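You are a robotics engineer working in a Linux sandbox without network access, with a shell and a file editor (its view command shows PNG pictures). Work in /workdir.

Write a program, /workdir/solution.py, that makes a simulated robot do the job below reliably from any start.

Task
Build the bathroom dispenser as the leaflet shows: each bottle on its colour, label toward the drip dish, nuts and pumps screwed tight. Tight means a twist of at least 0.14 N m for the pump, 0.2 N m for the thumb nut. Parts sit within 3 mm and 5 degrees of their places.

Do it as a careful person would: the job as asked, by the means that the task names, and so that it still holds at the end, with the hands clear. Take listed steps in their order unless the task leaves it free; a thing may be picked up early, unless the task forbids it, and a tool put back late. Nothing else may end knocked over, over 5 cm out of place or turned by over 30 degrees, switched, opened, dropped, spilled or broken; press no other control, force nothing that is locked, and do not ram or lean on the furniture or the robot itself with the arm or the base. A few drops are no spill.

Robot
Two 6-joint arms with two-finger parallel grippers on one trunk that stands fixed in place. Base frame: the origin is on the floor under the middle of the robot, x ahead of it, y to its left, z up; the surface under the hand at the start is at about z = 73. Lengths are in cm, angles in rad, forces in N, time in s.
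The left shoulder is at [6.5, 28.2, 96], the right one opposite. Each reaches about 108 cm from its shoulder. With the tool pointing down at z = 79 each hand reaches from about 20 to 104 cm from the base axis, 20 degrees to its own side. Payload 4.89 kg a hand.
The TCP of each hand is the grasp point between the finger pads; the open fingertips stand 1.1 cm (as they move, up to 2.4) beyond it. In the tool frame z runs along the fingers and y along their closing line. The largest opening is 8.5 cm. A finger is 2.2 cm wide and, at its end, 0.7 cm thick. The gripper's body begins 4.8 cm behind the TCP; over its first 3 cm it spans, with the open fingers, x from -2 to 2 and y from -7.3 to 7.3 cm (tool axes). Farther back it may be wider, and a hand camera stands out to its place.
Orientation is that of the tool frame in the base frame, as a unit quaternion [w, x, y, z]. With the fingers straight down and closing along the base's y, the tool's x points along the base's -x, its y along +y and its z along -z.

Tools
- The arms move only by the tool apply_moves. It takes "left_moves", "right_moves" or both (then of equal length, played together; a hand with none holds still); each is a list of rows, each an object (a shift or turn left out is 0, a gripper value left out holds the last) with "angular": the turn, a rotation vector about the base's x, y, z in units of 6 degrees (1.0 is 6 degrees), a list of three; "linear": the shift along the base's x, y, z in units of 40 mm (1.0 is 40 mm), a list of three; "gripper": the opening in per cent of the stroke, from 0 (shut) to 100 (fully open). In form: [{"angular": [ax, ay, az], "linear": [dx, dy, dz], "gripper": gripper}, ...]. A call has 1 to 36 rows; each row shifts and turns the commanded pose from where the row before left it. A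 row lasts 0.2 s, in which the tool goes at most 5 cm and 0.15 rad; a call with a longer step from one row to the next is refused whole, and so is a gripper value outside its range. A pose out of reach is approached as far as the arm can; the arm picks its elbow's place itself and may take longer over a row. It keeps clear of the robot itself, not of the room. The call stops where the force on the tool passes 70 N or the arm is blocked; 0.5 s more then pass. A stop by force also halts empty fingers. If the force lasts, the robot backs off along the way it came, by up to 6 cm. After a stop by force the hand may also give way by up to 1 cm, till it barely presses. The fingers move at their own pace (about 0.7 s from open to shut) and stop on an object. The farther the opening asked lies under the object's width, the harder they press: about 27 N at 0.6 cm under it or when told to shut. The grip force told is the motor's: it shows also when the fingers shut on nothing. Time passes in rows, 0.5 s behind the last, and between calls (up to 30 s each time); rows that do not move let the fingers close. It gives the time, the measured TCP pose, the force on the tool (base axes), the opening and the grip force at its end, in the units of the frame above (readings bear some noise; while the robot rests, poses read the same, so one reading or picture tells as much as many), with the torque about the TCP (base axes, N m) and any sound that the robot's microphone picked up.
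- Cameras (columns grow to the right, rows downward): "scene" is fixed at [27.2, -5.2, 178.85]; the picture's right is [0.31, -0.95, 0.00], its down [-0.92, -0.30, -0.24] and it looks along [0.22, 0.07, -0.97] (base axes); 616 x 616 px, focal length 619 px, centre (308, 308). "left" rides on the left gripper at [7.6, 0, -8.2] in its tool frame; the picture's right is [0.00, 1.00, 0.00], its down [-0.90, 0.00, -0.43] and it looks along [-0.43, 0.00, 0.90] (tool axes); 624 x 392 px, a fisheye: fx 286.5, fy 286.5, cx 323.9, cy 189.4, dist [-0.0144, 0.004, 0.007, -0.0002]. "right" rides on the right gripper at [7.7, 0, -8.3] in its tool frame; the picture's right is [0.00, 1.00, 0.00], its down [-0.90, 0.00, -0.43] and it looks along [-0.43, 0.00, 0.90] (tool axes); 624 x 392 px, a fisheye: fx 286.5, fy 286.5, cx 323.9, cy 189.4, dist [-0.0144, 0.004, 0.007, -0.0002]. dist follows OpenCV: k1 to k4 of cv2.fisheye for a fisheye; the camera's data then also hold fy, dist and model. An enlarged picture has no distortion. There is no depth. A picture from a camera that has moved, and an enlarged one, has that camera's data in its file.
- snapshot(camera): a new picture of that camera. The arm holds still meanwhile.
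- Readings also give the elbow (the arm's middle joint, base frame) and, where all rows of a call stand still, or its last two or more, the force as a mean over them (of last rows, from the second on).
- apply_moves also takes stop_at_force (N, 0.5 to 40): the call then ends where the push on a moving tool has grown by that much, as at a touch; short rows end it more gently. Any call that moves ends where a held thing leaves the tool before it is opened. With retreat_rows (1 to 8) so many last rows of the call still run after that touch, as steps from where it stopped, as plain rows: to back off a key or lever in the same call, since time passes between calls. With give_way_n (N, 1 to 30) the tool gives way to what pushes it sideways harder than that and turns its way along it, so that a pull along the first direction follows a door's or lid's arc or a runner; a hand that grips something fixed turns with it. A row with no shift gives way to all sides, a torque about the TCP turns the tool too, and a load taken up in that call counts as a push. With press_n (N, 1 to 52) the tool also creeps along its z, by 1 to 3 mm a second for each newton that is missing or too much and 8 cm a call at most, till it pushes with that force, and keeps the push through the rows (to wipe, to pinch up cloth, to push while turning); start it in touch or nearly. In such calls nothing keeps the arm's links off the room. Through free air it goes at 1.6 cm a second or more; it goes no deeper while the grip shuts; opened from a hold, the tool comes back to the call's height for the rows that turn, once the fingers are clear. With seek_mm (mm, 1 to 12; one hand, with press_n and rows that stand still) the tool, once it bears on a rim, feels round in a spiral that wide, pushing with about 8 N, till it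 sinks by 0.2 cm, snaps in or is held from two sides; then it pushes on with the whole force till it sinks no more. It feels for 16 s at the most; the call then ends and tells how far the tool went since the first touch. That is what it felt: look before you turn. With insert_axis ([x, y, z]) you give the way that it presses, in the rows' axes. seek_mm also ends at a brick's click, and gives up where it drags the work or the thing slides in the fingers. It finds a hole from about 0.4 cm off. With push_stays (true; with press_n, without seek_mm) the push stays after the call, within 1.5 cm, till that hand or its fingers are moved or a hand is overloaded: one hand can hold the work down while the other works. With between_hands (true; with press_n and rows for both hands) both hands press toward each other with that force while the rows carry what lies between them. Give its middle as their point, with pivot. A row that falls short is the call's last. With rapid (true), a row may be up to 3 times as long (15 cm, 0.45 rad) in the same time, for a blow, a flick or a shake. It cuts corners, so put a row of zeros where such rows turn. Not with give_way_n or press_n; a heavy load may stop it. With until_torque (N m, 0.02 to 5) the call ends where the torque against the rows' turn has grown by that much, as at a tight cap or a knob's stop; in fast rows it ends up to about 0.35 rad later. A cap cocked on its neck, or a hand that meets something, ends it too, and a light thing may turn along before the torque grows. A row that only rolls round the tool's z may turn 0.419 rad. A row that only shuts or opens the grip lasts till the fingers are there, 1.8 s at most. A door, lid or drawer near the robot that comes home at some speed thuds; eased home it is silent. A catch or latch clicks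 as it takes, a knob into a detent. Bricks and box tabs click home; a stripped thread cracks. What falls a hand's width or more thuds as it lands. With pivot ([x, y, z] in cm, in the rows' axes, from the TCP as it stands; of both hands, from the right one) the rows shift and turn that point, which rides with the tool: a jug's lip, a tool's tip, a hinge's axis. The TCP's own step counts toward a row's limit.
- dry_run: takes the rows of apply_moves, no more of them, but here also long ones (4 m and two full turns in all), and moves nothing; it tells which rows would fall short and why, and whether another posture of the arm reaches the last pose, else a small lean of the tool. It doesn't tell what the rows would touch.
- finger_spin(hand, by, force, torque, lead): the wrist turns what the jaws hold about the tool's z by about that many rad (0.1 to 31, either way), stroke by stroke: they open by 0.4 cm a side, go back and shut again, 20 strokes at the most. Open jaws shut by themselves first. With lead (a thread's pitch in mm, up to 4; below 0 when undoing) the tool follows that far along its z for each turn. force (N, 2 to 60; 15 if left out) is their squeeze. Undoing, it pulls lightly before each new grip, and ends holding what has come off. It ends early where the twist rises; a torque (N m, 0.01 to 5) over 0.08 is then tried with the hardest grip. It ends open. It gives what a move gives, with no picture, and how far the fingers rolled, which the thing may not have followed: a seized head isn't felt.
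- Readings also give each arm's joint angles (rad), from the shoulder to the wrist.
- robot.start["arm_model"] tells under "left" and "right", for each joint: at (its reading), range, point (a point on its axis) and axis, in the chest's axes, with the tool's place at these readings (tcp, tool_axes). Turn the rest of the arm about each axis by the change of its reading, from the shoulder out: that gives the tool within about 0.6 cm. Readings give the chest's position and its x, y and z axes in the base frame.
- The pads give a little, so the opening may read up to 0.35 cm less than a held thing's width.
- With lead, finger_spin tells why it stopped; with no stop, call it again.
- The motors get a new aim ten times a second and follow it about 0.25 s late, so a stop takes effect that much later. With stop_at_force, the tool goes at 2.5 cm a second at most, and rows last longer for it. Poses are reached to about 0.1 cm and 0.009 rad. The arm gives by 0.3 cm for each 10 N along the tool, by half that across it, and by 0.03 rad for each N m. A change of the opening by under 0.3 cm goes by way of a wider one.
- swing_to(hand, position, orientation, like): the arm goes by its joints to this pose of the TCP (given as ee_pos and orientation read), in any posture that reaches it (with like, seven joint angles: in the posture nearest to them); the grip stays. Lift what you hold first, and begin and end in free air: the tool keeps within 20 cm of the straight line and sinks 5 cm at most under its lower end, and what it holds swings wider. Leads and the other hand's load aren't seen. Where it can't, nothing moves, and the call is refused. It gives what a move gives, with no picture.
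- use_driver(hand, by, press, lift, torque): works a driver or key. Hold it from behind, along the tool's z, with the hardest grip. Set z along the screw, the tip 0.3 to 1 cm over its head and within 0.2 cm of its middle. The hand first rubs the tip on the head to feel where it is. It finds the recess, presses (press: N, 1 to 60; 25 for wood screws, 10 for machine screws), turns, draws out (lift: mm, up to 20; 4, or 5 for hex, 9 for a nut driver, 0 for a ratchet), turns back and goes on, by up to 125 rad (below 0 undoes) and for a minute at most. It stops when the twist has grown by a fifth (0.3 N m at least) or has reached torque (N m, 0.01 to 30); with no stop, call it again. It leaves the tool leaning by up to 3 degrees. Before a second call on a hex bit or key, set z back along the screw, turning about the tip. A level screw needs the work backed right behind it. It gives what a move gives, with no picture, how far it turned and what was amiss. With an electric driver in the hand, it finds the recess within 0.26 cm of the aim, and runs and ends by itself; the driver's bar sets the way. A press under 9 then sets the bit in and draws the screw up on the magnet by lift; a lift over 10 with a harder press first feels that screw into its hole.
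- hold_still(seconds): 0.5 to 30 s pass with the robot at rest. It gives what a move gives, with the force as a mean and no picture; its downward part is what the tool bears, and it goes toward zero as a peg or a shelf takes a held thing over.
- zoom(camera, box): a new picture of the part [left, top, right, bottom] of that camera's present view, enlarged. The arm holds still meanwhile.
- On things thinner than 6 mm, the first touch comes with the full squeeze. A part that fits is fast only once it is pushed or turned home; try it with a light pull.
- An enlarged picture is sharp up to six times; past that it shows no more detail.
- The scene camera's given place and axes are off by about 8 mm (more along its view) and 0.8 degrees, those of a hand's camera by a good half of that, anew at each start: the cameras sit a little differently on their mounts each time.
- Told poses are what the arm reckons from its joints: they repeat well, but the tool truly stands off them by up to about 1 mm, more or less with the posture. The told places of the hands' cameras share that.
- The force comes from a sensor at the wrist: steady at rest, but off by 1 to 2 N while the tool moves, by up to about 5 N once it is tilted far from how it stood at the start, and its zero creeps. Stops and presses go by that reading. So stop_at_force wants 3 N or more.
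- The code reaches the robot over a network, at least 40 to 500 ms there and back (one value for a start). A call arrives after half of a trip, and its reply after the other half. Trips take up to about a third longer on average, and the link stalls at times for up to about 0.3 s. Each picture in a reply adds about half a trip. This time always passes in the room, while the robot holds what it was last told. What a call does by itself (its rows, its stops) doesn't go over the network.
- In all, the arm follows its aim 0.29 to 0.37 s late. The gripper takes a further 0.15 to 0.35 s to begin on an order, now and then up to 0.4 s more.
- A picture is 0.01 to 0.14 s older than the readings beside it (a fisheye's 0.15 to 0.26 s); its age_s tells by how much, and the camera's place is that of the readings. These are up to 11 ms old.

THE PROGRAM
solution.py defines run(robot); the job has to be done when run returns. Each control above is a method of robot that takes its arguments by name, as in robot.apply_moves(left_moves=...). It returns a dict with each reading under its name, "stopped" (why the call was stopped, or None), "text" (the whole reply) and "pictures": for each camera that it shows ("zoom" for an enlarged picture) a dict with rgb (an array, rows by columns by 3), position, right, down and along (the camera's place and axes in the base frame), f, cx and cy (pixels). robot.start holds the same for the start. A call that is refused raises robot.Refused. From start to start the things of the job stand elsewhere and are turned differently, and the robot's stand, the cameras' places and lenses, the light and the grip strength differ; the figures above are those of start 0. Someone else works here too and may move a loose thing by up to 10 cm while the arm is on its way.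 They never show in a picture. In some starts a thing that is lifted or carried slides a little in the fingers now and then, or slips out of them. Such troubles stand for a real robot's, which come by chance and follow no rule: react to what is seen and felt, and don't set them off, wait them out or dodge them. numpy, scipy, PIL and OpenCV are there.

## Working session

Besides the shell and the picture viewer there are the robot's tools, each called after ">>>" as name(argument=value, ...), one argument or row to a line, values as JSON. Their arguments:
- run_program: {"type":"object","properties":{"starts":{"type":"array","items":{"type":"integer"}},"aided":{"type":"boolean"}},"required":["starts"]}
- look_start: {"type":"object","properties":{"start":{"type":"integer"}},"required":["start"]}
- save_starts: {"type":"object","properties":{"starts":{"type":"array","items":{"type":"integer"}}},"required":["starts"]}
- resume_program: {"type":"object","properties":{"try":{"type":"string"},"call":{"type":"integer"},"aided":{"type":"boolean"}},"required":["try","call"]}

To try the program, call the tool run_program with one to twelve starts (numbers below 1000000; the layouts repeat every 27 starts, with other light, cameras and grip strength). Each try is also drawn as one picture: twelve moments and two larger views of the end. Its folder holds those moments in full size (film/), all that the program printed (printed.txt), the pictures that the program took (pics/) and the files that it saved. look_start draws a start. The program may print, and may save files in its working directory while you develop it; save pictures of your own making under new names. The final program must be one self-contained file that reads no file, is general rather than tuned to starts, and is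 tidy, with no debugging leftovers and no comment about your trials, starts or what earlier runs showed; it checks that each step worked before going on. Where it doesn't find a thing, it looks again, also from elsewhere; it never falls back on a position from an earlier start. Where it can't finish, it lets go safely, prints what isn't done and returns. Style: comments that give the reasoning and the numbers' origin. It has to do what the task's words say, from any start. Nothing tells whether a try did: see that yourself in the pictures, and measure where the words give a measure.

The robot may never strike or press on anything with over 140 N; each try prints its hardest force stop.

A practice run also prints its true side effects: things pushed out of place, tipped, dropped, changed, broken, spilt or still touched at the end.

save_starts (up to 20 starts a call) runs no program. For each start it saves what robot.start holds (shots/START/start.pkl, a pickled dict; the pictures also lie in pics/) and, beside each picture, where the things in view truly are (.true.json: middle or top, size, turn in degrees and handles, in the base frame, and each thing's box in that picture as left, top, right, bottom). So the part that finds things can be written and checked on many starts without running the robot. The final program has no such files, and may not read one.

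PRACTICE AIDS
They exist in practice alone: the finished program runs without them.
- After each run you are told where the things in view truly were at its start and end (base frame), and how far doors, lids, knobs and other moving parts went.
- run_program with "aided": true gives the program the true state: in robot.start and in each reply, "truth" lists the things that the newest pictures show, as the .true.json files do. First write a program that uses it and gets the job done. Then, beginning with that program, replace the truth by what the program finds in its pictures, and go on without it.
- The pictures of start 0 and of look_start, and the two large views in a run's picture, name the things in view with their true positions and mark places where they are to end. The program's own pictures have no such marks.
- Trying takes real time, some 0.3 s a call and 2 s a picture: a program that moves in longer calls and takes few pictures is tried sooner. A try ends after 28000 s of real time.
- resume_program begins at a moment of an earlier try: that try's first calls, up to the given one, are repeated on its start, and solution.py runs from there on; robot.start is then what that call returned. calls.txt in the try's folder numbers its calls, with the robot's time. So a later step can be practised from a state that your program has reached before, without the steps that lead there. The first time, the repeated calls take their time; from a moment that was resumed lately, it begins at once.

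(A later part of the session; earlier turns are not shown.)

```bash
cd /workdir; cat src/g_plan.py
```

```text
# ----------------------------------------------------------------------------
# Choosing a grasp that works both where a part is and where it is to go
# ----------------------------------------------------------------------------
Plan = collections.namedtuple("Plan", "cost arm grasp opening goal")
Goal = collections.namedtuple("Goal", "T cost slant", defaults=(0.0, 76.0))  # slant: the most for the hand

HOVER = 7.0  # the hand comes in and leaves along its fingers, over this distance
RELEASE = 0.9  # the fingers open by this much to let go
LEAST = 0.08  # clearance below which a pose is rejected; calibrated poses are good to about this


def lift_off(shape, T, solids):
    """How far a part must rise from T to have 1.5 cm of room, or None."""
    rises = np.arange(2.0, 20.0, 1.0)
    room = clearance(carry(T, shape.skin(0.8))[None] + rises[:, None, None] * EZ, solids)
    tight = np.flatnonzero(room < 1.5)
    first = tight[-1] + 1 if len(tight) else 0
    return rises[first] if first < len(rises) else None


def hands_apart(held, taken, opening):
    """Whether a second hand can come to its grasp beside the first, and the first can then leave."""
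    for still, mover, width in ((held, taken, opening), (held, taken, taken.width), (taken, held, held.width + RELEASE)):
        skin, room = gripper_skin(round(width, 1))
        points = carry_all(np.array([backed(mover.T, d) for d in (0, 1.2, 2.5, 4.5, HOVER)]), skin)
        if clearance(points, [solid.at(still.T) for solid in gripper_solids(still.width)], room).min() < 0.15:
            return False
    return True


class Planner:
    """Searches the grasps of one part, the cheapest first. `ignore` are parts that count as gone."""

    def __init__(self, scene, part, T=None, ignore=()):
        self.scene, self.part = scene, part
        self.T = part.T if T is None else T
        self.ground, self.things = scene.ground(), scene.things(part, *ignore)
        self.picks, self.places = {}, {}
        self.grasps = part.kind.grasps
        self.tools, self.costs = np.array([g.T for g in self.grasps]), np.array([g.cost for g in self.grasps])

    def effort(self, arm, poses, most=76.0):
        """A slanted or rolled hand is slower and has less reach left; infinite if out of reach."""
        ok, roll, _ = arm.posture(poses)
        ok &= arm.posture(poses + 5 * (pose(EZ) - np.eye(4)))[0]
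        slant = np.degrees(np.arccos(np.clip(-poses[:, 2, 2], -1, 1)))
        across = np.maximum(-arm.side * (poses[:, 1, 3] - self.scene.base[1, 3]), 0)
        cost = (slant / 60) ** 2 + (roll / 160) ** 2 * 0.6 + across / 25 + 4 * np.abs(poses[:, 2, 1])
        return np.where(ok & (slant < most), cost, np.inf)

    def passage(self, arm, T, grasp, opening, rise):
        """The least room beside other things, for a hand that passes to or from the part at T
        with open fingers and lifts or lowers it with shut ones; None if there is none."""
        tool = T @ grasp.T
        own = self.part.shape.at(T)
        parked = arm.other.solids(arm.other.parking_place())
        shut = [raised(tool, z) for z in (0, 1.5, rise / 2, rise)]
        free = [backed(tool, d) for d in (0, 1.0, 2.2, 4.0, HOVER)]
        if not arm.reaches(shut + free):
            return None
        # A part that is already held may use up what the models have to spare.
        room, least = 9, LEAST if self.part.in_hand is None else -0.25
        for poses, width, mine in ((shut, grasp.width, []), (free, opening, own)):
            room = min(room, arm.room(poses, width, self.things + parked).min())
            if room < least or arm.room(poses, width, self.ground + mine).min() < least:
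                return None
        return room

    def pick(self, arm, index):
        """The opening and the penalty for taking the part with a grasp, or None."""
        if (arm, index) not in self.picks:
            grasp, found = self.grasps[index], None
            for play, penalty in ((1.8, 0.0), (0.9, 0.6)):
                room = self.passage(arm, self.T, grasp, grasp.width + play, self.rise)
                if room is not None:
                    option = (penalty + 3 * max(0.7 - room, 0), grasp.width + play)
                    found = min(found or option, option)
                    if room > 0.7:
                        break
            self.picks[arm, index] = found
        return self.picks[arm, index]

    def place(self, arm, grasp, T):
        key = (arm, grasp.width, *np.round(T @ grasp.T, 2).ravel(), *np.round(T[:3, 0] * (self.part.shape is PUMP), 1))
        if key not in self.places:
            rise = self.rise_at(*np.round(T[:3].ravel(), 2))
            room = rise and self.passage(arm, T, grasp, grasp.width + RELEASE, rise)
            self.places[key] = room and 2 * max(0.4 - room, 0)
        return self.places[key]

    @functools.cache
    def rise_at(self, *numbers):
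        return lift_off(self.part.shape, np.vstack([np.reshape(numbers, (3, 4)), [0, 0, 0, 1]]), self.things + self.ground)

    @property
    def rise(self):
        return self.rise_at(*np.round(self.T[:3].ravel(), 2))

    def best(self, goals, patience=400):
        """The cheapest plan by which one hand takes the part to one of the goals, or None."""
        if self.rise is None:
            return None
        options = []
        for arm in self.scene.arms:
            start = self.costs + self.effort(arm, self.T @ self.tools)
            usable = np.flatnonzero(start < 5.5)
            for k, goal in enumerate(goals):
                cost = start[usable] + goal.cost + self.effort(arm, goal.T @ self.tools[usable], goal.slant)
                options += [(c, arm.side, i, k) for c, i in zip(cost, usable) if c < 99]
        best = None
        for cost, side, i, k in sorted(options):
            if (best and cost >= best.cost) or len(self.picks) + len(self.places) > patience * (1 if best else 4):
                break
            arm = self.scene.arms[side < 0]
            pick = self.pick(arm, i)
            if pick is None or (best and cost + pick[0] >= best.cost):
                continue
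            place = self.place(arm, self.grasps[i], goals[k].T)
            if place is not None and (not best or cost + pick[0] + place < best.cost):
                best = Plan(cost + pick[0] + place, arm, self.grasps[i], pick[1], goals[k].T)
        return best

    def relay(self, goals):
        """A plan to pick the part so that the other hand can take it on to a goal, or None."""
        if self.rise is None:
            return None
        options = [(cost, arm.side, i) for arm in self.scene.arms
                   for i, cost in enumerate(self.costs + self.effort(arm, self.T @ self.tools)) if cost < 99]
        plans = []
        for cost, side, i in sorted(options):
            arm, grasp = self.scene.arms[side < 0], self.grasps[i]
            # Grasps that differ little succeed or fail together.
            alike = [plan for plan in plans if plan.arm is arm and np.less(gap(plan.grasp.T, grasp.T), (1.5, 18)).all()]
            pick = None if any(plan.cost <= cost for plan in alike) else self.pick(arm, i)
            if pick and all(cost + pick[0] < plan.cost for plan in alike):
                plans = [plan for plan in plans if all(plan is not other for other in alike)]
                plans.append(Plan(cost + pick[0], arm, grasp, pick[1], None))
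            if len(plans) == 14:
                break
        return next((plan for plan in sorted(plans, key=lambda plan: plan.cost)
                     if self.carry_on(plan.arm, plan.grasp, goals) is not None
                     or self.take_over(plan.arm, plan.grasp, goals)), None)

    def take_over(self, giver, held, goals):
        """The plan for the other hand to take the part from this grasp on to a goal, and the
        part's pose meanwhile; or None."""
        taker = giver.other
        # At 130 degrees to each other the hands have room, and both can still point downward.
        apart = np.degrees(np.arccos(np.clip(self.tools[:, :3, 2] @ held.T[:3, 2], -1, 1)))
        own = self.costs + np.where(apart > 55, ((apart - 130) / 60) ** 2, np.inf)
        costs = np.array([own + goal.cost + self.effort(taker, goal.T @ self.tools, goal.slant) for goal in goals])
        meetings = 0
        for i in np.argsort(costs.min(0))[:500]:
            grasp = self.grasps[i]
            opening = grasp.width + 1.8
            if costs[:, i].min() > 99 or meetings == 6:
                break
            if hands_apart(held, grasp, opening):
                goal = next((goals[k].T for k in np.argsort(costs[:, i])[:6]
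                             if costs[k, i] < 99 and self.place(taker, grasp, goals[k].T) is not None), None)
                T = None if goal is None else self.meeting(giver, held, grasp, opening)
                meetings += goal is not None
                if T is not None:
                    return Plan(costs[:, i].min(), taker, grasp, opening, goal), T
        return None

    def meeting(self, giver, held, taken, opening):
        """A pose of the part in the air at which both arms hold it with ease, or None."""
        random, n = np.random.default_rng(0), 4000
        R = Rotation.random(n, random_state=random).as_matrix()
        places = self.scene.base[:3, 3] + random.uniform((-12, -15, 26), (4, 15, 34), (n, 3))
        poses, cost = poses_from(places - R @ held.T[:3, 3], R), 0
        hands = ((giver, held, held.width), (giver.other, taken, opening))
        for arm, grasp, _ in hands:
            tools = poses @ grasp.T
            ok, roll, _ = arm.posture(tools)
            ok &= arm.posture(tools @ pose(-(HOVER + 2) * EZ))[0]
            # Each hand should come from above and from its own side.
            cost = cost + np.where(ok, (roll / 160) ** 2 + (1 + tools[:, 2, 2]) ** 2 + arm.side * tools[:, 1, 2], np.inf)
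        for k in np.argsort(cost)[:25]:
            T = poses[k]
            if cost[k] < 99 and all(
                    arm.room([T @ grasp.T, backed(T @ grasp.T, HOVER)], width,
                             self.things + self.ground + arm.other.solids(T @ other.T)[:4]).min() > 2.5
                    for (arm, grasp, width), (_, other, _) in zip(hands, hands[::-1])):
                return T
        return None

    def carry_on(self, arm, grasp, goals):
        """The best goal for a part that is already in the hand, or None."""
        poses = np.array([goal.T @ grasp.T for goal in goals])
        costs = self.effort(arm, poses, goals[0].slant + 5) + [goal.cost for goal in goals]
        for k in np.argsort(costs)[:60]:
            if costs[k] < 99 and self.place(arm, grasp, goals[k].T) is not None:
                return goals[k].T
        return None


def resting_places(scene, part, avoid=None, count=10):
    """Goals on bare table with room all round, in front and near the part if possible."""
    things = scene.things(part)
    rests = [rest for rest, _ in part.kind.rests]
    rests = rests if part.shape is PUMP else rests[1:2] if part.shape in (BAR, SLEEVE) else rests[:1]
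    bare = scipy.spatial.cKDTree(scene.bare[:, :2])
    around = grid((-2.5, 2.5), (-2.5, 2.5))
    options = []
    for yaw in range(0, 360, 30):
        R = upright(0, 0, 0, yaw)
        outline_ = carry(R @ rests[0], part.shape.skin(2.5))[None] + scene.bare[:, None]
        room = clearance(outline_, things, far=7.0)
        on_table = (bare.query(outline_[:, ::3, None, :2] + around)[0] < 1.5).all((1, 2))
        cost = ((7.0 - room) / 3 + np.linalg.norm(scene.bare - part.middle, axis=1) / 40
                + np.maximum(scene.bare[:, 0] - 62, 0) / 15)
        if avoid is not None:
            cost += np.maximum(18 - np.linalg.norm(scene.bare - avoid, axis=1), 0)
        chosen = []
        for i in np.argsort(cost):
            if on_table[i] and room[i] > 2.0 and all(np.linalg.norm(scene.bare[i] - p) > 7 for p in chosen):
                chosen.append(scene.bare[i])
                options += [Goal(shifted(R @ rest, scene.bare[i]), cost[i] + 0.3 * (k > 1) * k)
                            for k, rest in enumerate(rests)]
                if len(chosen) == 4:
                    break
    return options


def neighbours(scene, part, within):
    """The loose parts within a distance of a part, the nearest first."""
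    points = carry(part.T, part.shape.skin(0.8))[None]
    distances = {other: clearance(points, other.solids, far=within)[0] for other in scene.loose() if other is not part}
    return sorted((other for other in distances if distances[other] < within), key=distances.get)


def covers(scene, part):
    """The loose parts that lie over a part."""
    above = carry(part.T, part.shape.skin(0.8))[None] + np.arange(0.5, 12, 0.5)[:, None, None] * EZ
    return [other for other in neighbours(scene, part, 12.0) if clearance(above, other.solids).min() < -0.1]
```

```bash
cd /workdir; cat src/h_steps.py
```

```text
# ----------------------------------------------------------------------------
# Handling one part
# ----------------------------------------------------------------------------
ROUND = range(0, 360, 15)  # the yaws that are tried for a round part
TOUCH = 7.0  # N; the wrist sensor is off by up to 5 N in a slanted hand
FIRM = 20.0  # N; enough to bend the arm by the 3 mm that a lead-in can make up for
CREEP, CRAWL = 0.45, 0.18  # cm per row: just under the guarded speed limit, and where a touch is due


def holds(arm, width):
    # The pads give by up to 0.35 cm.
    return -0.45 < arm.opening - width < 0.3 and arm.read("grip_force") > 5


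def has_lost(scene, arm):
    """Whether the load has left the fingers. If so, it will be sought below where that happened."""
    part = arm.load
    if part is None or holds(arm, part.width):
        return False
    T = arm.tool @ part.in_hand
    part.T, part.in_hand, arm.load = raised(T, scene.table - T[2, 3]), None, None
    scene.forget(part)
    return True


def check_hold(scene, arm):
    name = arm.load.kind.name
    if has_lost(scene, arm):
        raise Trouble(f"the {name} has left the fingers")


def seize(part, plan):
    """From the hovering place go in and shut the fingers; back out again if they miss."""
    arm, grasp = plan.arm, plan.grasp
    tool = part.T @ grasp.T
    if not arm.straight(tool, CREEP, stop_at_force=TOUCH) or gap(arm.tool, tool)[0] < 0.25:
        arm.grip(0)
    if not holds(arm, grasp.width):
        arm.grip(plan.opening)
        arm.straight(backed(arm.tool, HOVER), 1.5)
        return False
    part.in_hand, part.width, arm.load = inverse(arm.tool) @ part.T, grasp.width, part
    # The fingers centre what lies between their tips.
    part.in_hand[1, 3] -= carry(part.in_hand @ grasp.T, fingertip(grasp.width) * EZ)[1]
    return True


def pick(scene, part, plan):
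    arm, planned = plan.arm, part.T
    arm.other.park()
    arm.travel(backed(part.T @ plan.grasp.T, HOVER), plan.opening)
    # Things may have been moved while the arm was on its way.
    view = arm.shoot(part.middle, part.shape.radius + 3)
    if scene.check([view]) or gap(part.T, planned)[0] > 0.4:
        raise Trouble("things have moved")
    if not seize(part, plan):
        scene.forget(part)
        raise Trouble(f"the fingers missed the {part.kind.name}")
    for other in neighbours(scene, part, 0.5):  # what it touches may shift
        other.sure = False
    rise = lift_off(part.shape, part.T, scene.things(part) + scene.ground()) or 12.0
    stopped = arm.straight(raised(arm.tool, 1.5), CREEP, stop_at_force=25)
    stopped = stopped or arm.straight(raised(arm.tool, rise - 1.5), 1.5)
    check_hold(scene, arm)
    if stopped:
        release(scene, arm)
        scene.forget(part)
        raise Trouble(f"the {part.kind.name} is caught on something")


def measure_hold(scene, arm):
    """Find how the part sits in the fingers."""
    part, tool = arm.load, arm.tool
    views, others = scene.watch(arm, part, tool @ part.in_hand), scene.things()
    # Between flat pads a part mostly slides, or swings about the closing line.
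    shape, spread = joined((part.shape, part.in_hand)), (1.0, 3, 1.0, 0.3, 0.1, 0.3)
    moved, share = fit_near(shape, tool, views, spread, [(0, 4, 0, 0.4, 0.1, 0.5), (0, 20, 0, 1.2, 0, 1.5)],
                            others, tool[:3, :3])
    # A long part may be held far from the place meant, and its sides look the same all along.
    ends = np.percentile(shape.skin(1.0)[:, 0], (0, 100))
    if share < 0.65:
        for slide in np.arange(-ends[1], -ends[0], 1.5):
            far = fit(shape, tool @ pose(slide * EX), views, spread, (0, 4, 0, 0.8, 0, 0.4), others, tool[:3, :3])
            if far[1] > share + 0.04 and merit(shape, far[0], views, others) > merit(shape, moved, views, others):
                moved, share = far
    if share < 0.35:
        raise Trouble(f"the {part.kind.name} does not show in the fingers")
    part.in_hand = inverse(tool) @ moved @ part.in_hand


def lower(arm, seat, touches):
    """Lower the tool onto `seat`, slowly at the heights over it where a touch may come.
    Return how far above the seat it ended."""
    height, poses = arm.tool[2, 3] - seat[2, 3], []
    while height > -0.3:
        height -= CRAWL if any(-0.35 < height - z < 0.6 for z in (0, *touches)) else CREEP
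        poses.append(raised(seat, height))
    arm.play(poses, stop_at_force=TOUCH)
    return arm.tool[2, 3] - seat[2, 3]


def release(scene, arm, play=RELEASE):
    part = arm.load
    part.T, part.in_hand, arm.load = arm.tool @ part.in_hand, None, None
    arm.grip(part.width + play)
    arm.straight(backed(arm.tool, HOVER), 1.5, rest=2)


def hand_over(scene, giver, goals):
    """Let the other hand take the load with a grasp that suits a goal; return that hand's plan."""
    part, taker = giver.load, giver.other
    for measured in (False, True):
        found = Planner(scene, part).take_over(giver, part.hold, goals)
        if found is None:
            raise Trouble(f"the {part.kind.name} sits too badly in the fingers")
        plan, T = found
        giver.travel(T @ part.hold.T)
        check_hold(scene, giver)
        if not measured:
            measure_hold(scene, giver)
    T = giver.tool @ part.in_hand
    taker.travel(backed(T @ plan.grasp.T, HOVER), plan.opening)
    check_hold(scene, giver)
    # The taker's own picture takes out the error between the arms.
    view = taker.shoot(carry(T, part.shape.middle), part.shape.radius + 3)
    view.hand = view.hand[:-len(part.shape.solids)]
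    part.T = fit_near(part.shape, T, [view], (1, 1, 1, 0.1, 0.1, 0.1), [(0, 0, 0, 0.3, 0.3, 0.3)], ())[0]
    width = part.width
    if not seize(part, plan):
        raise Trouble(f"the {taker.name} hand missed the {part.kind.name}")
    giver.load = None
    giver.grip(width + RELEASE)
    giver.straight(backed(giver.tool, HOVER), 1.0)
    check_hold(scene, taker)
    giver.park()
    return plan


def bring(scene, arm, goals, goal=None):
    """Carry the load to above one of the goals and line it up, in the other hand if need be.
    Return the hand, the goal, and the tool's pose there."""
    part, measured = arm.load, False
    arm.other.park()
    for _ in range(6):
        planner = Planner(scene, part)
        if goal is None or planner.place(arm, part.hold, goal) is None:
            goal = planner.carry_on(arm, part.hold, goals)
        if goal is None:
            plan = hand_over(scene, arm, goals)
            arm, goal, measured = plan.arm, plan.goal, False
            continue
        arm.travel(raised(goal @ part.hold.T, lift_off(part.shape, goal, planner.things + planner.ground)))
        check_hold(scene, arm)
        if measured:
            return arm, goal, goal @ part.hold.T
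        measure_hold(scene, arm)
        measured = True
    raise Trouble(f"the {part.kind.name} sits badly in either hand")


def set_down(scene, arm, goals=None, goal=None):
    """Put the load on the table and see how it has come to rest."""
    part = arm.load
    arm, _, seat = bring(scene, arm, goals or resting_places(scene, part), goal)
    lower(arm, seat, ())
    release(scene, arm)
    part.sure = False  # it may roll, as a pump does till its spout touches
    scene.inspect(part)


def let_go(scene, arm):
    """Lower the load over free table till something touches, however it sits in the fingers."""
    part = arm.load
    for goal in sorted(resting_places(scene, part), key=lambda goal: goal.cost):
        T = pose(carry(goal.T, part.shape.middle) + 22 * EZ, turn(EZ, yaw_of(goal.T)) @ DOWN)
        if arm.route(arm.tool, T, arm.opening):
            arm.travel(T)
            arm.straight(raised(T, scene.table + fingertip(part.width) + 0.3 - T[2, 3]), CREEP, stop_at_force=TOUCH)
            release(scene, arm)
            scene.forget(part)
            return
    raise Trouble(f"there is no place to put the {part.kind.name} down")


def lay_down(scene, arm):
    """Empty a hand: properly if that works, else at least gently."""
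    for way in (set_down, let_go):
        if not has_lost(scene, arm) and arm.load is not None:
            try:
                way(scene, arm)
            except Trouble:
                if way is let_go:
                    raise


def move_aside(scene, part, avoid):
    """Take a part to a free place on the table; False if no grasp does that."""
    scene.inspect(part)
    goals, planner = resting_places(scene, part, avoid), Planner(scene, part)
    plan = planner.best(goals, patience=1500) or planner.relay(goals)
    if plan:
        pick(scene, part, plan)
        set_down(scene, plan.arm, goals, plan.goal)
    return bool(plan)


def make_room(scene, part, goals):
    """Move away one of the parts that keep the hands from this one; False if there is none."""
    def is_free(gone):
        planner = Planner(scene, part, ignore=gone)
        return planner.best(goals) or planner.relay(goals)

    near = covers(scene, part) or neighbours(scene, part, 12.0)
    if not covers(scene, part):
        near = [other for other in near if is_free([other])] + (near if is_free(near) else [])
    return any(move_aside(scene, other, part.middle) for other in near)


def plan_for(scene, part, goals):
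    """The best plan for one hand alone. A bar or a sleeve is the same either way up."""
    plans = [(Planner(scene, part).best(goals), part.T)]
    if part.shape in (BAR, SLEEVE) and tilt_of(part.T) > 45:
        T = part.T @ part.shape.turned(turn(EY, 180))
        plans.append((Planner(scene, part, T).best(goals), T))
    plan, part.T = min(plans, key=lambda pair: (pair[0].cost if pair[0] else np.inf, tilt_of(pair[1])))
    return plan


def fetch(scene, kind, pocket, goals):
    """Get a part into a hand from which it can reach one of the goals; return the plan.
    Other parts may have to be moved aside first."""
    for _ in range(5):
        parts = scene.find(kind, pocket)
        for part in parts:
            scene.inspect(part)
        free = [part for part in parts if not covers(scene, part)]
        for planning in (plan_for, lambda scene, part, goals: Planner(scene, part).relay(goals)):
            plans = [(plan, part) for part in free if (plan := planning(scene, part, goals))]
            if plans:
                plan, part = min(plans, key=lambda pair: pair[0].cost)
                pick(scene, part, plan)
                return plan
        if not any(make_room(scene, part, goals) for part in parts):
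            raise Failure(f"there is no way to take hold of the {kind.name}")
    raise Failure(f"the {kind.name} stays out of the hands' reach")


def insert(scene, arm, goals, goal, touches, caught):
    """Lower the load into its place and return the hand that did. If it stops short, measure
    anew and feel round a little."""
    part, miss = arm.load, np.zeros(3)
    for guess in 0.12 * np.array([0 * EX, EX, -EX, EY, -EY, EX + EY, -EX - EY]):
        arm, goal, seat = bring(scene, arm, goals, goal)
        above, unloaded = arm.tool, arm.read("contact_force")
        left = lower(arm, shifted(seat, miss), touches)
        # Heights are known to about 0.15 cm, and the lowest thing to stop on is 0.35 cm high.
        if 0.3 <= left < min(touches) - 0.15:  # it is in, and only rubs
            arm.straight(raised(arm.tool, -left - 0.2), CRAWL, stop_at_force=FIRM)
            left = arm.tool[2, 3] - seat[2, 3]
        check_hold(scene, arm)
        if left < 0.3 and (caught is None or caught(arm)):
            return arm
        print(f"The {part.kind.name} did not go home ({left:.1f} cm short); lifting it to try again.")
        # A rim's slope pushes the way that the part has to go; 2 N is beyond the sensor's error.
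        push = (arm.read("contact_force") - unloaded) * (1, 1, 0)
        miss = miss + 0.12 * unit(push) if np.linalg.norm(push) > 2 else guess
        arm.straight(raised(arm.tool, above[2, 3] - arm.tool[2, 3]), 1.0)
    raise Trouble(f"the {part.kind.name} does not go in")


def shows_at(scene, arm, part, T):
    """Look whether a part is at or near a pose on the base, and note where it is."""
    part.views = scene.watch(arm, part, T)
    part.T, share = fit_near(part.shape, T, part.views, (0.3, 0.3, 2, 0.2, 0.2, 0.1),
                             [(0, 0, 3, 0.25, 0.25, 0), (4, 4, 0, 0.2, 0.2, 1.0)], scene.things(part))
    return share > 0.35


def sits(scene, arm, part, seats):
    """Look whether a part that was just let go sits at one of the seats; if in doubt, look closer."""
    def nearest_seat():
        if part.shape in (BAR, SLEEVE) and tilt_of(part.T) > 90:
            part.T = part.T @ part.shape.turned(turn(EY, 180))
        seat = min((seat.T for seat in seats), key=lambda T: gap(T, part.T)[1])
        return upright(*seat[:3, 3], yaw_of(part.T)) if len(seats) == len(ROUND) else seat

    def is_there():
        seat = nearest_seat()
        off = (part.T - seat)[:3, 3]
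        distance, angle = np.hypot(*off[:2]), gap(part.T, seat)[1]
        print(f"The {part.kind.name} sits {10 * distance:.1f} mm and {angle:.1f} degrees off its place.")
        # The task allows 3 mm and 5 degrees; the measure itself is good to about 0.5 mm.
        if distance > 0.26 or abs(off[2]) > 0.3 or angle > 4.0:
            return False
        part.T = upright(*part.T[:2, 3], seat[2, 3], yaw_of(part.T))
        return True

    if shows_at(scene, arm, part, nearest_seat()):
        if part.shape is PUMP:
            part.T = turn_spout(part.T, part.views, scene.things(part))
        if part.shape is BOTTLE:
            T = part.T
            scene.read_label(part)
            part.T = T @ upright(0, 0, 0, 90 * round((yaw_of(part.T) - yaw_of(T)) / 90))
        if is_there():
            return True
    part.sure = part.labelled = False
    scene.inspect(part)
    return is_there()


def persist(step, *arguments, tries=4):
    """Do a step, and again if it runs into trouble."""
    for left in reversed(range(tries)):
        try:
            return step(*arguments)
        except Trouble as trouble:
            if not left:
                raise Failure(trouble)
            print(f"! Trying again, since {trouble}.")


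def install(scene, name, seats, touches, pocket=None, caught=None, fasten=None):
    """Fetch a part and put it on one of its seats, till the pictures confirm it.

    `touches` are the heights over the seat at which it enters something. `caught` starts a
    thread while the part is still held, and `fasten` screws it tight.
    """
    def attempt():
        for arm in scene.arms:
            lay_down(scene, arm)
        plan = fetch(scene, KINDS[name], pocket, seats)
        part = plan.arm.load
        arm = insert(scene, plan.arm, seats, plan.goal, touches, caught)
        release(scene, arm)
        if caught:
            part.T = upright(*seats[0].T[:3, 3])  # its thread holds it there
        elif not sits(scene, arm, part, seats):
            raise Trouble(f"the {name} does not sit right")
        part.placed = True
        if fasten:
            try:
                persist(fasten, scene, arm, part, tries=3)
            except Failure:
                if shows_at(scene, arm, part, part.T):
                    raise
                scene.forget(part)
                raise Trouble(f"the {name} has come off")

    scene.seat = Part(KINDS[name], seats[0].T, [])
    persist(attempt, tries=12)
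    for arm in scene.arms:
        arm.barred = []


def seats_at(scene, x, y, z, yaws=(0,), **limits):
    return [Goal(scene.base @ upright(x, y, z, yaw), **limits) for yaw in yaws]
```

```bash
cd /workdir; cat src/i_screw.py src/z_run.py; cat dev/wrap.py; cat dev/build.py; cat dev/drop.py
```

```text
# ----------------------------------------------------------------------------
# Screwing
# ----------------------------------------------------------------------------
# Both threads are right-handed. A nut (M8) runs 6 turns from where it rests on its post,
# a pump 1.5 turns from where it rests on its neck, at whatever angle it was put there.
NUT_LEAD, NUT_TURN = 0.125, 6 * 360
PUMP_LEAD, PUMP_TURN = 0.3, 545
EASE = 15.0  # a pump's thread takes hold as soon as it is seated, and lets go when turned back a little
# The task's 0.2 and 0.14 N m, plus the thread's own friction and the sensor's noise (0.03 each).
NUT_TORQUE, PUMP_TORQUE = 0.27, 0.23


def twist(arm, degrees, lead=0.0, step=15.0, **options):
    """Turn the load clockwise; return how far it went."""
    before = arm.roll_at(arm.tool)
    arm.roll(degrees, lead, step, **options)
    return arm.roll_at(arm.tool) - before


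def held_down(arm):
    """Try the load with a light pull. If it comes up, it stays 0.8 cm higher."""
    start = arm.tool
    if arm.straight(raised(start, 0.8), CRAWL, stop_at_force=5) is None:
        return False
    arm.straight(start, CRAWL)
    return True


def start_nut(arm):
    """Turn a nut into its thread under a light push; tell whether it has caught."""
    arm.roll(min(20 - arm.roll_at(arm.tool), 0))
    arm.roll(120, NUT_LEAD, 15, press_n=4)
    return held_down(arm)


def tighten(arm, zero, torque, step, most):
    """Turn on in small steps, since the wrist reads a torque well only at rest; return the highest."""
    peak = 0.0
    for _ in range(int(most / step)):
        if peak >= torque or arm.roll_at(arm.tool) > arm.ROLL_LIMIT - step:
            break
        arm.roll(step)
        peak = max(peak, arm.read("torque")[2] - zero)
    return peak


def grip_from_above(scene, arm, part, width, spins, rating):
    """Grip a part that stands on its thread, at the spin whose wrist roll is rated lowest.
    Return the torque that the wrist reads with nothing in the fingers."""
    # The fingertips stay 0.3 cm over the part's lower rim.
    options = np.array([upright(*part.T[:3, 3], yaw_of(part.T) + spin) @ pose((0.3 + fingertip(width)) * EZ, DOWN)
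                        for spin in spins])
    ok, rolls, _ = arm.posture(options)
    if not ok.any():
        raise Trouble(f"the {part.kind.name} is out of reach from above")
    tool = options[np.where(ok, rating(rolls), np.inf).argmin()]
    above = backed(tool, HOVER)
    # Rolling is three times as fast in rows that do nothing else.
    arm.travel(above @ upright(0, 0, 0, np.clip(arm.roll_at(arm.tool), -160, 160) - arm.roll_at(above)), width + 1.4)
    arm.roll(arm.roll_at(above) - arm.roll_at(arm.tool))
    if arm.straight(tool, CREEP, stop_at_force=TOUCH):
        arm.straight(above, 1.5)
        raise Trouble(f"the fingers do not get round the {part.kind.name}")
    zero = arm.read("torque")[2]
    arm.grip(0)
    part.in_hand, part.width, arm.load = inverse(arm.tool) @ part.T, width, part
    if not holds(arm, width):
        release(scene, arm)
        raise Trouble(f"the fingers missed the {part.kind.name}")
    return zero


def screw_nut(scene, arm, nut):
    """Run a nut that has caught its thread down onto the bar, and prove it tight."""
    end = scene.base[2, 3] + BAR_Z + BAR_THICKNESS
    grip_from_above(scene, arm, nut, NUT_WIDTH, ROUND, lambda rolls: np.abs(rolls - 60))
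    arm.load = nut.in_hand = None
    for _ in range(3):
        reply = arm.call("finger_spin", hand=arm.name, by=np.radians(NUT_TURN) * 0.6, force=15,
                         torque=NUT_TORQUE, lead=10 * NUT_LEAD)
        if reply["stopped"]:
            break
    nut.T = raised(nut.T, end - nut.T[2, 3])
    arm.straight(backed(arm.tool, HOVER), 1.5)
    zero = grip_from_above(scene, arm, nut, NUT_WIDTH, ROUND, lambda rolls: np.abs(rolls - 60))
    torque = tighten(arm, zero, NUT_TORQUE, 1.5, 30)
    release(scene, arm)
    print(f"The nut holds {torque:.2f} N m.")
    # A weak grip slips on the knurl a little short of the aim.
    if torque < NUT_TORQUE - 0.04:
        raise Trouble("the nut is not tight")


def aim_spout(arm, roll):
    """Take a pump off its thread and seat it anew with the wrist at this roll, if it comes off."""
    seat = arm.tool
    for _ in range(3):
        arm.roll(-EASE, PUMP_LEAD)
        if not held_down(arm):
            arm.roll(roll - arm.roll_at(arm.tool))
            seat = pose(seat[:3, 3], arm.tool[:3, :3])
            if lower(arm, seat, ()) > 0.3:  # it rides on the neck's rim; let free, it slides on by itself
                arm.grip(PUMP_WIDTH + 1.4)
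                arm.straight(seat, CREEP, stop_at_force=TOUCH)
                arm.grip(0)
            return
    arm.roll(3 * EASE, PUMP_LEAD)


def screw_pump(scene, arm, pump):
    """Seat a pump so that its spout will end over the dish, and screw it tight."""
    if not arm.reaches(pose(pump.T[:3, 3] + (HOVER + 6) * EZ, DOWN)):
        arm = arm.other
        arm.other.park()
    # The spout has to pass between the fingers, within 25 degrees of their middle.
    spins = [side + off for side in (0, 180) for off in range(-25, 26, 5)]
    ahead = wrap(yaw_of(pump.T) - yaw_of(scene.base) - PUMP_TURN + 180)

    def when_aimed(rolls):
        """The lowest roll that aims the spout: it leaves the most travel for screwing."""
        ends = wrap(rolls + ahead)
        return np.where((np.abs(ends) < arm.ROLL_LIMIT) & (rolls > 3 * EASE - arm.ROLL_LIMIT), ends, 999)

    zero = grip_from_above(scene, arm, pump, PUMP_WIDTH, spins, when_aimed)
    aim_spout(arm, np.clip(wrap(arm.roll_at(arm.tool) + ahead), -arm.ROLL_LIMIT, arm.ROLL_LIMIT))
    torque = turned = 0.0
    while torque < PUMP_TORQUE and turned < 2.5 * PUMP_TURN:
        if arm.roll_at(arm.tool) > arm.ROLL_LIMIT - 15:
            release(scene, arm, 1.4)
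            zero = grip_from_above(scene, arm, pump, PUMP_WIDTH, spins, lambda rolls: rolls)
        # The torque begins to rise some 25 degrees before the thread's end.
        free = PUMP_TURN - 30 - turned
        wanted = min(arm.ROLL_LIMIT - 2 - arm.roll_at(arm.tool), free if free > -60 else 90)
        if wanted > 3:
            went = twist(arm, wanted, PUMP_LEAD, 12, until_torque=0.08)
            turned += went
            if went > wanted - 2:
                continue
        before = arm.roll_at(arm.tool)
        torque = tighten(arm, zero, PUMP_TORQUE, 3.0, 45)
        turned += arm.roll_at(arm.tool) - before
    release(scene, arm, 1.4)
    print(f"The pump holds {torque:.2f} N m after {turned:.0f} degrees.")
    if torque < PUMP_TORQUE:
        raise Trouble("the pump does not get tight")


# ----------------------------------------------------------------------------
# The job, in the leaflet's order
# ----------------------------------------------------------------------------
def put_dish(scene):
    install(scene, "dish", seats_at(scene, DISH_X, 0, PLATE, (0, 180)), [0.7])


def put_bottles(scene):
    for pocket in (2, 1, 0):
        install(scene, "bottle", seats_at(scene, ROW_X, POCKET_Y[pocket], PLATE), [1.3], pocket)


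def put_sleeves(scene):
    for y in POST_Y:
        install(scene, "sleeve", seats_at(scene, ROW_X, y, PLATE, ROUND), [POST_TOP - PLATE])


def put_bar(scene):
    install(scene, "bar", seats_at(scene, ROW_X, 0, BAR_Z, (0, 180)), [POST_TOP - BAR_Z, PLATE + NECK_TOP - BAR_Z])


def put_nuts(scene):
    for y in POST_Y:
        # A nut has to be turned at once to stay on its post, so the hand must stand upright.
        seats = seats_at(scene, ROW_X, y, BAR_Z + BAR_THICKNESS + NUT_LEAD * NUT_TURN / 360, ROUND, slant=8)
        install(scene, "nut", seats, [0.35], caught=start_nut, fasten=screw_nut)


def put_pumps(scene):
    # From the left on: the pumps lie to the right, so the slanted hand comes in over bare necks.
    for y in POCKET_Y:
        seats = seats_at(scene, ROW_X, y, PLATE + NECK_TOP - NECK_OVERLAP, ROUND)
        install(scene, "pump", seats, [NECK_OVERLAP + TUBE_LENGTH, NECK_OVERLAP], fasten=screw_pump)


def clear_hands(scene):
    for arm in scene.arms:
        try:
            if arm.load is not None and arm.load.placed:
                release(scene, arm)
            elif arm.load is not None:
                persist(lay_down, scene, arm)
            arm.park()
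        except (Trouble, Failure) as trouble:
            print(f"The {arm.name} hand is not clear, since {trouble}.")


def run(robot):
    scene = Scene(robot)
    steps = [("finding the parts", functools.partial(persist, Scene.survey)), ("the drip dish", put_dish),
             ("the bottles", put_bottles), ("the sleeves", put_sleeves), ("the lock bar", put_bar),
             ("the thumb nuts", put_nuts), ("the pumps", put_pumps)]
    try:
        while steps:
            steps[0][1](scene)
            steps.pop(0)
        print("The dispenser is built.")
    except Exception as failure:  # whatever it is, the hands are still to be cleared
        print(f"Not done, since {failure}: {', '.join(name for name, _ in steps)}.")
    finally:
        clear_hands(scene)
# ---- dev wrapper: records replies, logs to a file, can replay a recorded try up to a call ----
import pickle as _pk, time as _t, os as _os, builtins as _b, traceback as _tb
REPLAY = globals().get('REPLAY')   # (folder, number of calls) or None
_log = None
def print(*a):
    _b.print(*a, file=_log, flush=True) if _log else _b.print(*a)
class _End(BaseException): pass
class _Rec:
    def __init__(s, robot):
        s.r = robot; s.Refused = robot.Refused; s.n = 0; s.old = []; s.t0 = _t.time(); s.truth = {}; s.clock = 0
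        s.out = open('rec.pkl', 'wb'); s.start = robot.start
        if REPLAY:
            with open(REPLAY[0] + '/rec.pkl', 'rb') as f:
                s.start = _pk.load(f)
                try:
                    while len(s.old) < REPLAY[1]: s.old.append(_pk.load(f))
                except EOFError: pass
        _pk.dump(s.start, s.out); s.note(s.start)
    def note(s, r):
        if r.get('truth'): s.last_truth = r['truth']
        for t in r.get('truth', []): s.truth[(t['name'], tuple(np.round(np.array(t['centre']) / 2)))] = t
    def __getattr__(s, name):
        def call(**k):
            if s.n < len(s.old):
                nm, k0, r = s.old[s.n]
                if nm != name: print('REPLAY DIVERGES at', s.n + 1, nm, name); raise _End()
                keep = r
                r = {**r, 'pictures': {c: {**p, 'rgb': cv2.imdecode(p['rgb'], 1)} for c, p in r.get('pictures', {}).items()}}
            else:
                r = getattr(s.r, name)(**k)
                keep = {**r, 'pictures': {c: {**p, 'rgb': cv2.imencode('.png', p['rgb'])[1]} for c, p in r.get('pictures', {}).items()}}
            s.n += 1; _pk.dump((name, k, keep), s.out); s.out.flush(); s.note(r); s.clock = r.get('clock', s.clock)
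            if name != 'zoom':
                h = k.get('hand') or ('left' if 'left_moves' in k else 'right')
                o = {a: b for a, b in k.items() if not a.endswith('moves') and a != 'hand'}
                print(f"   [{s.n}] {s.clock:.0f}s/{_t.time()-s.t0:.0f}r {name[:6]} {h[0]} n{len(k.get(h+'_moves',[]))} {o or ''} p{r[h+'_ee_pos']} F{r[h+'_contact_force']} Tz{r[h+'_torque'][2]} op{r[h+'_opening']}/{r[h+'_grip_force']} {r['stopped'] or ''}",
                      *[l for l in r['text'].split('\n') if l and not l.startswith(('left', 'right', 'chest', 'clock', 'truth'))])
            else: print(f"   [{s.n}] zoom {k['camera'][0]}")
            return r
        return call
_fit = fit
_names = {id(v): k for k, v in list(globals().items()) if isinstance(v, Shape)}
VERBOSE = globals().get('VERBOSE', 1)
def fit(shape, T, views, *a, **k):
    F, share = _fit(shape, T, views, *a, **k)
    if VERBOSE and shape not in (PUMP_BODY,) and (share > .3 or VERBOSE > 1 or len(views) < 3):
        print(f"      fit {_names.get(id(shape))} v{len(views)} s{share:.2f} {F[:3,3].round(2)} yaw {yaw_of(F):.1f} tilt {tilt_of(F):.1f} d {(F-T)[:3,3].round(2)} {gap(F,T)[1]:.1f}")
    return F, share
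def _dump(sc, name):
    _pk.dump(dict(first=getattr(sc, 'first_run', None) or _os.getcwd(), first_places=[(k.name, T) for k, T in sc.first_places], start=REC.start0, base=sc.base, table=sc.table, pocket_colours=sc.pocket_colours, bare=sc.bare,
        fixtures=[(s.T, s.half, s.is_round) for s in sc.fixtures], unseen=[(s.T, s.half, s.is_round) for s in sc.unseen],
        parts=[(p.kind.name, {k: v for k, v in vars(p).items() if k not in ('kind', 'shape', 'views')}) for p in sc.parts],
        arms=[(a.offset, a.mount, a.grey) for a in sc.arms]), open(name, 'wb'))
def _load(sc, name):
    d = _pk.load(open(name, 'rb')); now = sc.readings; REC.start0 = d['start']
    for k in ('base', 'table', 'pocket_colours', 'bare'): setattr(sc, k, d[k])
    sc.fixtures, sc.unseen = [[Solid(*s) for s in d[k]] for k in ('fixtures', 'unseen')]
    for n, v in d['parts']: p = Part(KINDS[n], None, []); p.sure = p.labelled = bool(v.get('known')); p.sure |= n != 'pump'; vars(p).update(v); sc.parts.append(p)
    for a, v in zip(sc.arms, d['arms']): a.offset, a.mount, a.grey = v
    sc.first_run = run = d.get('first') or _os.path.dirname(name)
    n = min(int(f[5:-4]) for f in _os.listdir(run) if f.startswith('state'))
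    sc.first_places = [(KINDS[k], T) for k, T in d.get('first_places') or [(k, v['T']) for k, v in _pk.load(open(f'{run}/state{n}.pkl', 'rb'))['parts'] if KINDS[k].grasps]]
    with open(run + '/rec.pkl', 'rb') as f:
        _pk.load(f)
        for _ in range(n):
            nm, k, r = _pk.load(f)
            if 'left_ee_pos' in r: sc.readings = r
            if nm == 'zoom':
                arm = sc.arms[k['camera'] == 'right']; p = r['pictures']['zoom']
                v = View({**p, 'rgb': cv2.imdecode(p['rgb'], 1)}, arm); v.tool = arm.tool
                v.hand = [s.at(arm.tool) for s in gripper_solids(arm.opening)[:-2]] + arm.other.solids(); sc.first_views.append(v)
    sc.first_views = sc.first_views[-18:]; sc.readings = now
RESUME = globals().get('RESUME')   # a state file
_install, _survey, _init = install, Scene.survey, Scene.__init__
def install(scene, name, seats, *a, **k):
    if RESUME and any(p.placed and p.kind.name == name and np.linalg.norm((p.T - seats[0].T)[:2, 3]) < 1 for p in scene.parts): return
    _install(scene, name, seats, *a, **k)
    _state(scene, name)
def _state(scene, name): _dump(scene, f'state{REC.n + REC.n0}.pkl'); print('STATE', name, REC.n + REC.n0)
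def _new_survey(sc):
    if RESUME: _load(sc, RESUME)
    else:
        _survey(sc); _dump(sc, f'state{REC.n}.pkl'); print('STATE survey', REC.n, {k.name: sc.missing(k) for k in KINDS.values() if sc.missing(k)})
Scene.survey = _new_survey
def _new_init(sc, robot):
    REC.start0 = {k: v for k, v in robot.start.items() if k != 'truth'}; REC.n0 = 0; now = robot.start
    if RESUME: robot.start = _pk.load(open(RESUME, 'rb'))['start']; REC.n0 = int(RESUME.split('state')[-1][:-4])
    _init(sc, robot); robot.start = now
    if 'left_ee_pos' in now: sc.readings = now
    elif RESUME: sc.readings = robot.hold_still(seconds=0.5)
    globals()['SC'] = sc
Scene.__init__ = _new_init
_run = run
_persist = persist
def persist(step, *a, **k):
    try: return _persist(step, *a, **k)
    except (Failure, Trouble): raise
    except Exception: print('CRASH', _tb.format_exc()); raise
def _locked(f):
    def g(*a, **k):
        import fcntl, ctypes, gc
        with open(f'/tmp/lock{_os.getpid() % 2}', 'w') as l:
            fcntl.flock(l, fcntl.LOCK_EX); r = f(*a, **k); gc.collect(); ctypes.CDLL('libc.so.6').malloc_trim(0); return r
    return g
Scene.update = _locked(Scene.update); Scene.seek_moved = _locked(Scene.seek_moved)
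def run(robot):
    global _log
    np.set_printoptions(precision=2, suppress=True, linewidth=200)
    _log = open('log.txt', 'w'); r = _Rec(robot); globals()['REC'] = r
    try: _run(r)
    except _End: pass
    except Exception: print(_tb.format_exc()); _b.print(_tb.format_exc()[-600:])
    _pk.dump(list(r.truth.values()), open('truth.pkl', 'wb'))
    import resource; _b.print(f'real {_t.time()-r.t0:.0f} cpu {_t.process_time():.0f} mem {resource.getrusage(0).ru_maxrss>>10}', *[l.strip()[:90] for l in open('log.txt') if l.startswith(('Not', 'The dispenser'))][-1:])
"""python3 dev/build.py [R=runs/NNN/stateN.pkl] [extra dev files...] : src/*.py (+extras) -> solution.py"""
import glob,sys
t=''.join(open(f).read() for f in sorted(glob.glob('/workdir/src/*.py')))
for f in sys.argv[1:]:
    t+='\n\n'+(f"RESUME = '/workdir/{f[2:]}'" if f.startswith('R=') else open('/workdir/dev/'+f).read())
compile(t,'solution.py','exec')
open('/workdir/solution.py','w').write(t); print(len(t.split('\n')),'lines')
# ---- dev only: lets go of parts on their way, to exercise the recovery ----
DROP = globals().get('DROP', 0.5)
_rnd = np.random.default_rng(int(__import__('os').getcwd().split('start')[-1]) + int(__import__('os').getcwd().split('/')[-1][:3]) * 1000)
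_play, _travel, _bring, _install0 = Arm.play, Arm.travel, bring, install
_armed = [0]
def install(scene, name, *a, **k):
    _armed[0] = int(_rnd.random() < {'dish': 1, 'bar': 1, 'bottle': .4, 'sleeve': .6, 'nut': .7, 'pump': .4}[name] * 2 * DROP)
    _install0(scene, name, *a, **k)
def _new_travel(self, *a, **k):
    self.on_way = True
    try: _travel(self, *a, **k)
    finally: self.on_way = False
def _new_play(self, poses, opening=None, rest=0, **o):
    if _armed[0] and self.load is not None and getattr(self, 'on_way', 0) and len(poses) > 4:
        _armed[0] = 0; k = int(_rnd.integers(0, len(poses) - 2))
        if k: _play(self, poses[:k])
        w = self.load.width
        _play(self, poses[k:k + 3], w + 1.0)
        print(f'INJECT {self.load.kind.name} at', self.tool[:3, 3].round(0), f'{k}/{len(poses)}')
        self.grip(0)
        return 'stopped: what it held has left the tool'
    return _play(self, poses, opening, rest, **o)
Arm.travel, Arm.play = _new_travel, _new_play
_inspect = Scene.inspect
def _new_inspect(self, part):
    was = part.sure; T0 = part.T; _inspect(self, part)
    if not was:
        ts = [t for t in REC.last_truth if part.kind.name in t['name']]
        t = min(ts, key=lambda t: np.linalg.norm(part.middle - t['centre']), default={'centre': 0 * EZ})
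        print(f"FOUND {part.kind.name} @{REC.n} {part.middle.round(1)} tilt {tilt_of(T0):.0f}>{tilt_of(part.T):.0f} err {np.linalg.norm(part.middle - t['centre']):.1f} true tilt {t.get('tilt')}")
Scene.inspect = _new_inspect
```

```bash
cd /workdir; cat dev/lg.sh dev/ev.sh; ls runs/026_start5/*.pkl; dev/lg.sh 026_start5 319 400 200 | head -130
```

```text
#!/bin/bash
# dev/lg.sh run from to : compact log between two call numbers
awk -v a=$2 -v b=$3 '{ if (match($0,/^   \[[0-9]+\]/)) n=substr($0,5,RLENGTH-5)+0 } n>=a && n<=b' /workdir/runs/$1/log.txt | grep -v zoom | sed "s/apply_ //; s/{.stop_at_force.: /S/; s/^ *//; s/, /,/g; s/  */ /g; s/stopped in row \([0-9]*\) (.* hand): the force on the tool changed.*/STOP\1/; s/\/[0-9]*r / /" | cut -c1-${4:-130}
#!/bin/bash
# dev/ev.sh run... : the events of runs, one line each
for r in "$@"; do echo "== $r"; grep -v "^   " /workdir/runs/$r/log.txt | cut -c1-110 | grep -v " sits " | tr '\n' '|' | sed 's/The //g; s/STATE /@/g; s/! Trying again, since /!/g; s/; lifting it to try again.//g; s/ did not go home//g; s/ degrees//g; s/ N m//g; s/ holds//g'; echo; done
runs/026_start5/rec.pkl
runs/026_start5/state114.pkl
runs/026_start5/state130.pkl
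runs/026_start5/state145.pkl
runs/026_start5/state161.pkl
runs/026_start5/state217.pkl
runs/026_start5/state250.pkl
runs/026_start5/state319.pkl
runs/026_start5/state43.pkl
runs/026_start5/state59.pkl
runs/026_start5/state74.pkl
runs/026_start5/state92.pkl
runs/026_start5/truth.pkl
[319] 965s r n7 p[63.54,1.94,95.98] F[0.0,-0.8,-0.9] Tz0.01 op4.64/0.1 
The pump holds 0.24 N m after 542 degrees.
STATE pump 319
[320] 974s r n18 p[40.87,-15.79,81.69] F[-0.5,-0.1,0.0] Tz0.08 op5.05/0.1 
fit PUMP v1 s0.80 [ 42.59 -21.26 74.91] yaw 18.4 tilt 99.8 d [ 0.04 -0.02 0.01] 0.3
[322] 978s r n16 S7.0} p[42.22,-19.58,75.9] F[-1.2,0.0,-0.2] Tz0.13 op5.05/0.0 
[323] 980s r n1 p[42.12,-19.57,75.9] F[-0.5,0.2,-0.1] Tz0.08 op3.27/40.8 
[324] 981s r n4 S25} p[42.2,-19.59,77.41] F[-0.6,0.2,-0.7] Tz0.07 op3.27/40.0 
[325] 982s r n1 p[42.2,-19.59,77.89] F[-0.3,0.0,-0.9] Tz0.06 op3.27/40.7 
[326] 990s r n35 p[62.3,-4.3,100.44] F[-1.1,-3.9,-2.4] Tz0.54 op3.27/40.6 
fit None v1 s0.59 [ 0.21 -0.04 -0.18] yaw 0.0 tilt 0.0 d [ 0.21 -0.04 -0.18] 0.0
fit None v1 s0.72 [-0.08 0.1 0.19] yaw -0.0 tilt 0.0 d [-0.08 0.1 0.19] 0.0
fit None v2 s0.47 [ 62.9 -4.18 100.68] yaw -169.9 tilt 111.3 d [0.65 0.11 0.22] 3.6
fit None v2 s0.75 [ 62.27 -4.27 100.73] yaw -170.0 tilt 114.5 d [0.02 0.03 0.27] 0.5
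[329] 992s r n3 p[62.3,-4.28,100.14] F[-0.8,-3.6,-1.8] Tz0.53 op3.27/40.3 
[330] 1000s r n36 S7.0} p[62.26,-4.28,88.32] F[-0.2,-2.9,-1.5] Tz0.49 op3.27/40.3 STOP36
[331] 1001s r n1 p[62.25,-4.28,88.32] F[-0.9,-3.5,-2.1] Tz0.5 op4.16/0.0 
[332] 1003s r n7 p[56.02,-5.27,91.33] F[-0.4,-3.2,-2.3] Tz0.47 op4.16/0.1 
fit None v1 s0.73 [0.07 0.06 0. ] yaw 0.0 tilt 0.0 d [0.07 0.06 0. ] 0.0
fit None v1 s0.72 [-0.05 0.06 0.15] yaw 0.0 tilt 0.0 d [-0.05 0.06 0.15] 0.0
fit PUMP v2 s0.74 [63.47 -4.14 86.77] yaw -107.6 tilt 0.3 d [-0.07 -0.07 -0.07] 2.2
The pump sits 1.0 mm and 0.3 degrees off its place.
[335] 1008s r n15 p[63.5,-4.19,96.35] F[-0.6,-0.6,-0.2] Tz0.02 op4.64/0.1 
[336] 1010s r n2 p[63.5,-4.19,96.36] F[-0.2,-0.3,-0.6] Tz0.01 op4.64/0.0 
[337] 1012s r n16 S7.0} p[63.51,-4.17,93.36] F[-0.4,-1.1,1.3] Tz0.02 op4.67/0.2 STOP9
[338] 1013s r n3 p[63.53,-4.19,96.39] F[0.0,-0.3,-0.8] Tz0.01 op4.64/0.2 
! Trying again,since the fingers do not get round the pump.
[339] 1014s r n3 p[63.52,-4.08,96.39] F[0.1,-0.4,-0.6] Tz0.02 op4.64/0.1 
[340] 1015s r n1 p[63.52,-4.09,96.4] F[-0.1,-0.3,-0.4] Tz0.02 op4.64/0.1 
[341] 1018s r n16 S7.0} p[63.53,-4.06,93.38] F[0.0,-0.2,1.8] Tz0.03 op4.67/0.1 STOP9
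[342] 1019s r n3 p[63.51,-4.18,96.4] F[-0.1,-0.1,-0.6] Tz0.01 op4.64/0.1 
! Trying again,since the fingers do not get round the pump.
[343] 1020s r n3 p[63.51,-4.17,96.39] F[-0.5,-0.1,0.0] Tz0.02 op4.64/0.0 
[344] 1021s r n1 p[63.51,-4.17,96.39] F[-0.3,-0.2,0.0] Tz0.02 op4.64/0.1 
[345] 1024s r n16 S7.0} p[63.54,-4.15,93.38] F[-0.5,-0.1,1.2] Tz0.03 op4.67/0.1 STOP9
[346] 1025s r n3 p[63.51,-4.18,96.39] F[0.0,-0.2,-0.3] Tz0.01 op4.64/0.1 
fit None v1 s0.70 [-0.05 -0.03 0.01] yaw 0.0 tilt 0.0 d [-0.05 -0.03 0.01] 0.0
fit None v1 s0.71 [-0.05 0.07 0.16] yaw 0.0 tilt 0.0 d [-0.05 0.07 0.16] 0.0
fit PUMP v2 s0.73 [63.48 -4.13 86.73] yaw 157.8 tilt 0.2 d [ 0. 0.02 -0.11] 1.4
Not done,since the fingers do not get round the pump: the pumps.
[349] 1031s r n20 p[52.47,-34.33,110.41] F[0.0,-1.5,-0.9] Tz0.07 op8.53/0.0 
```

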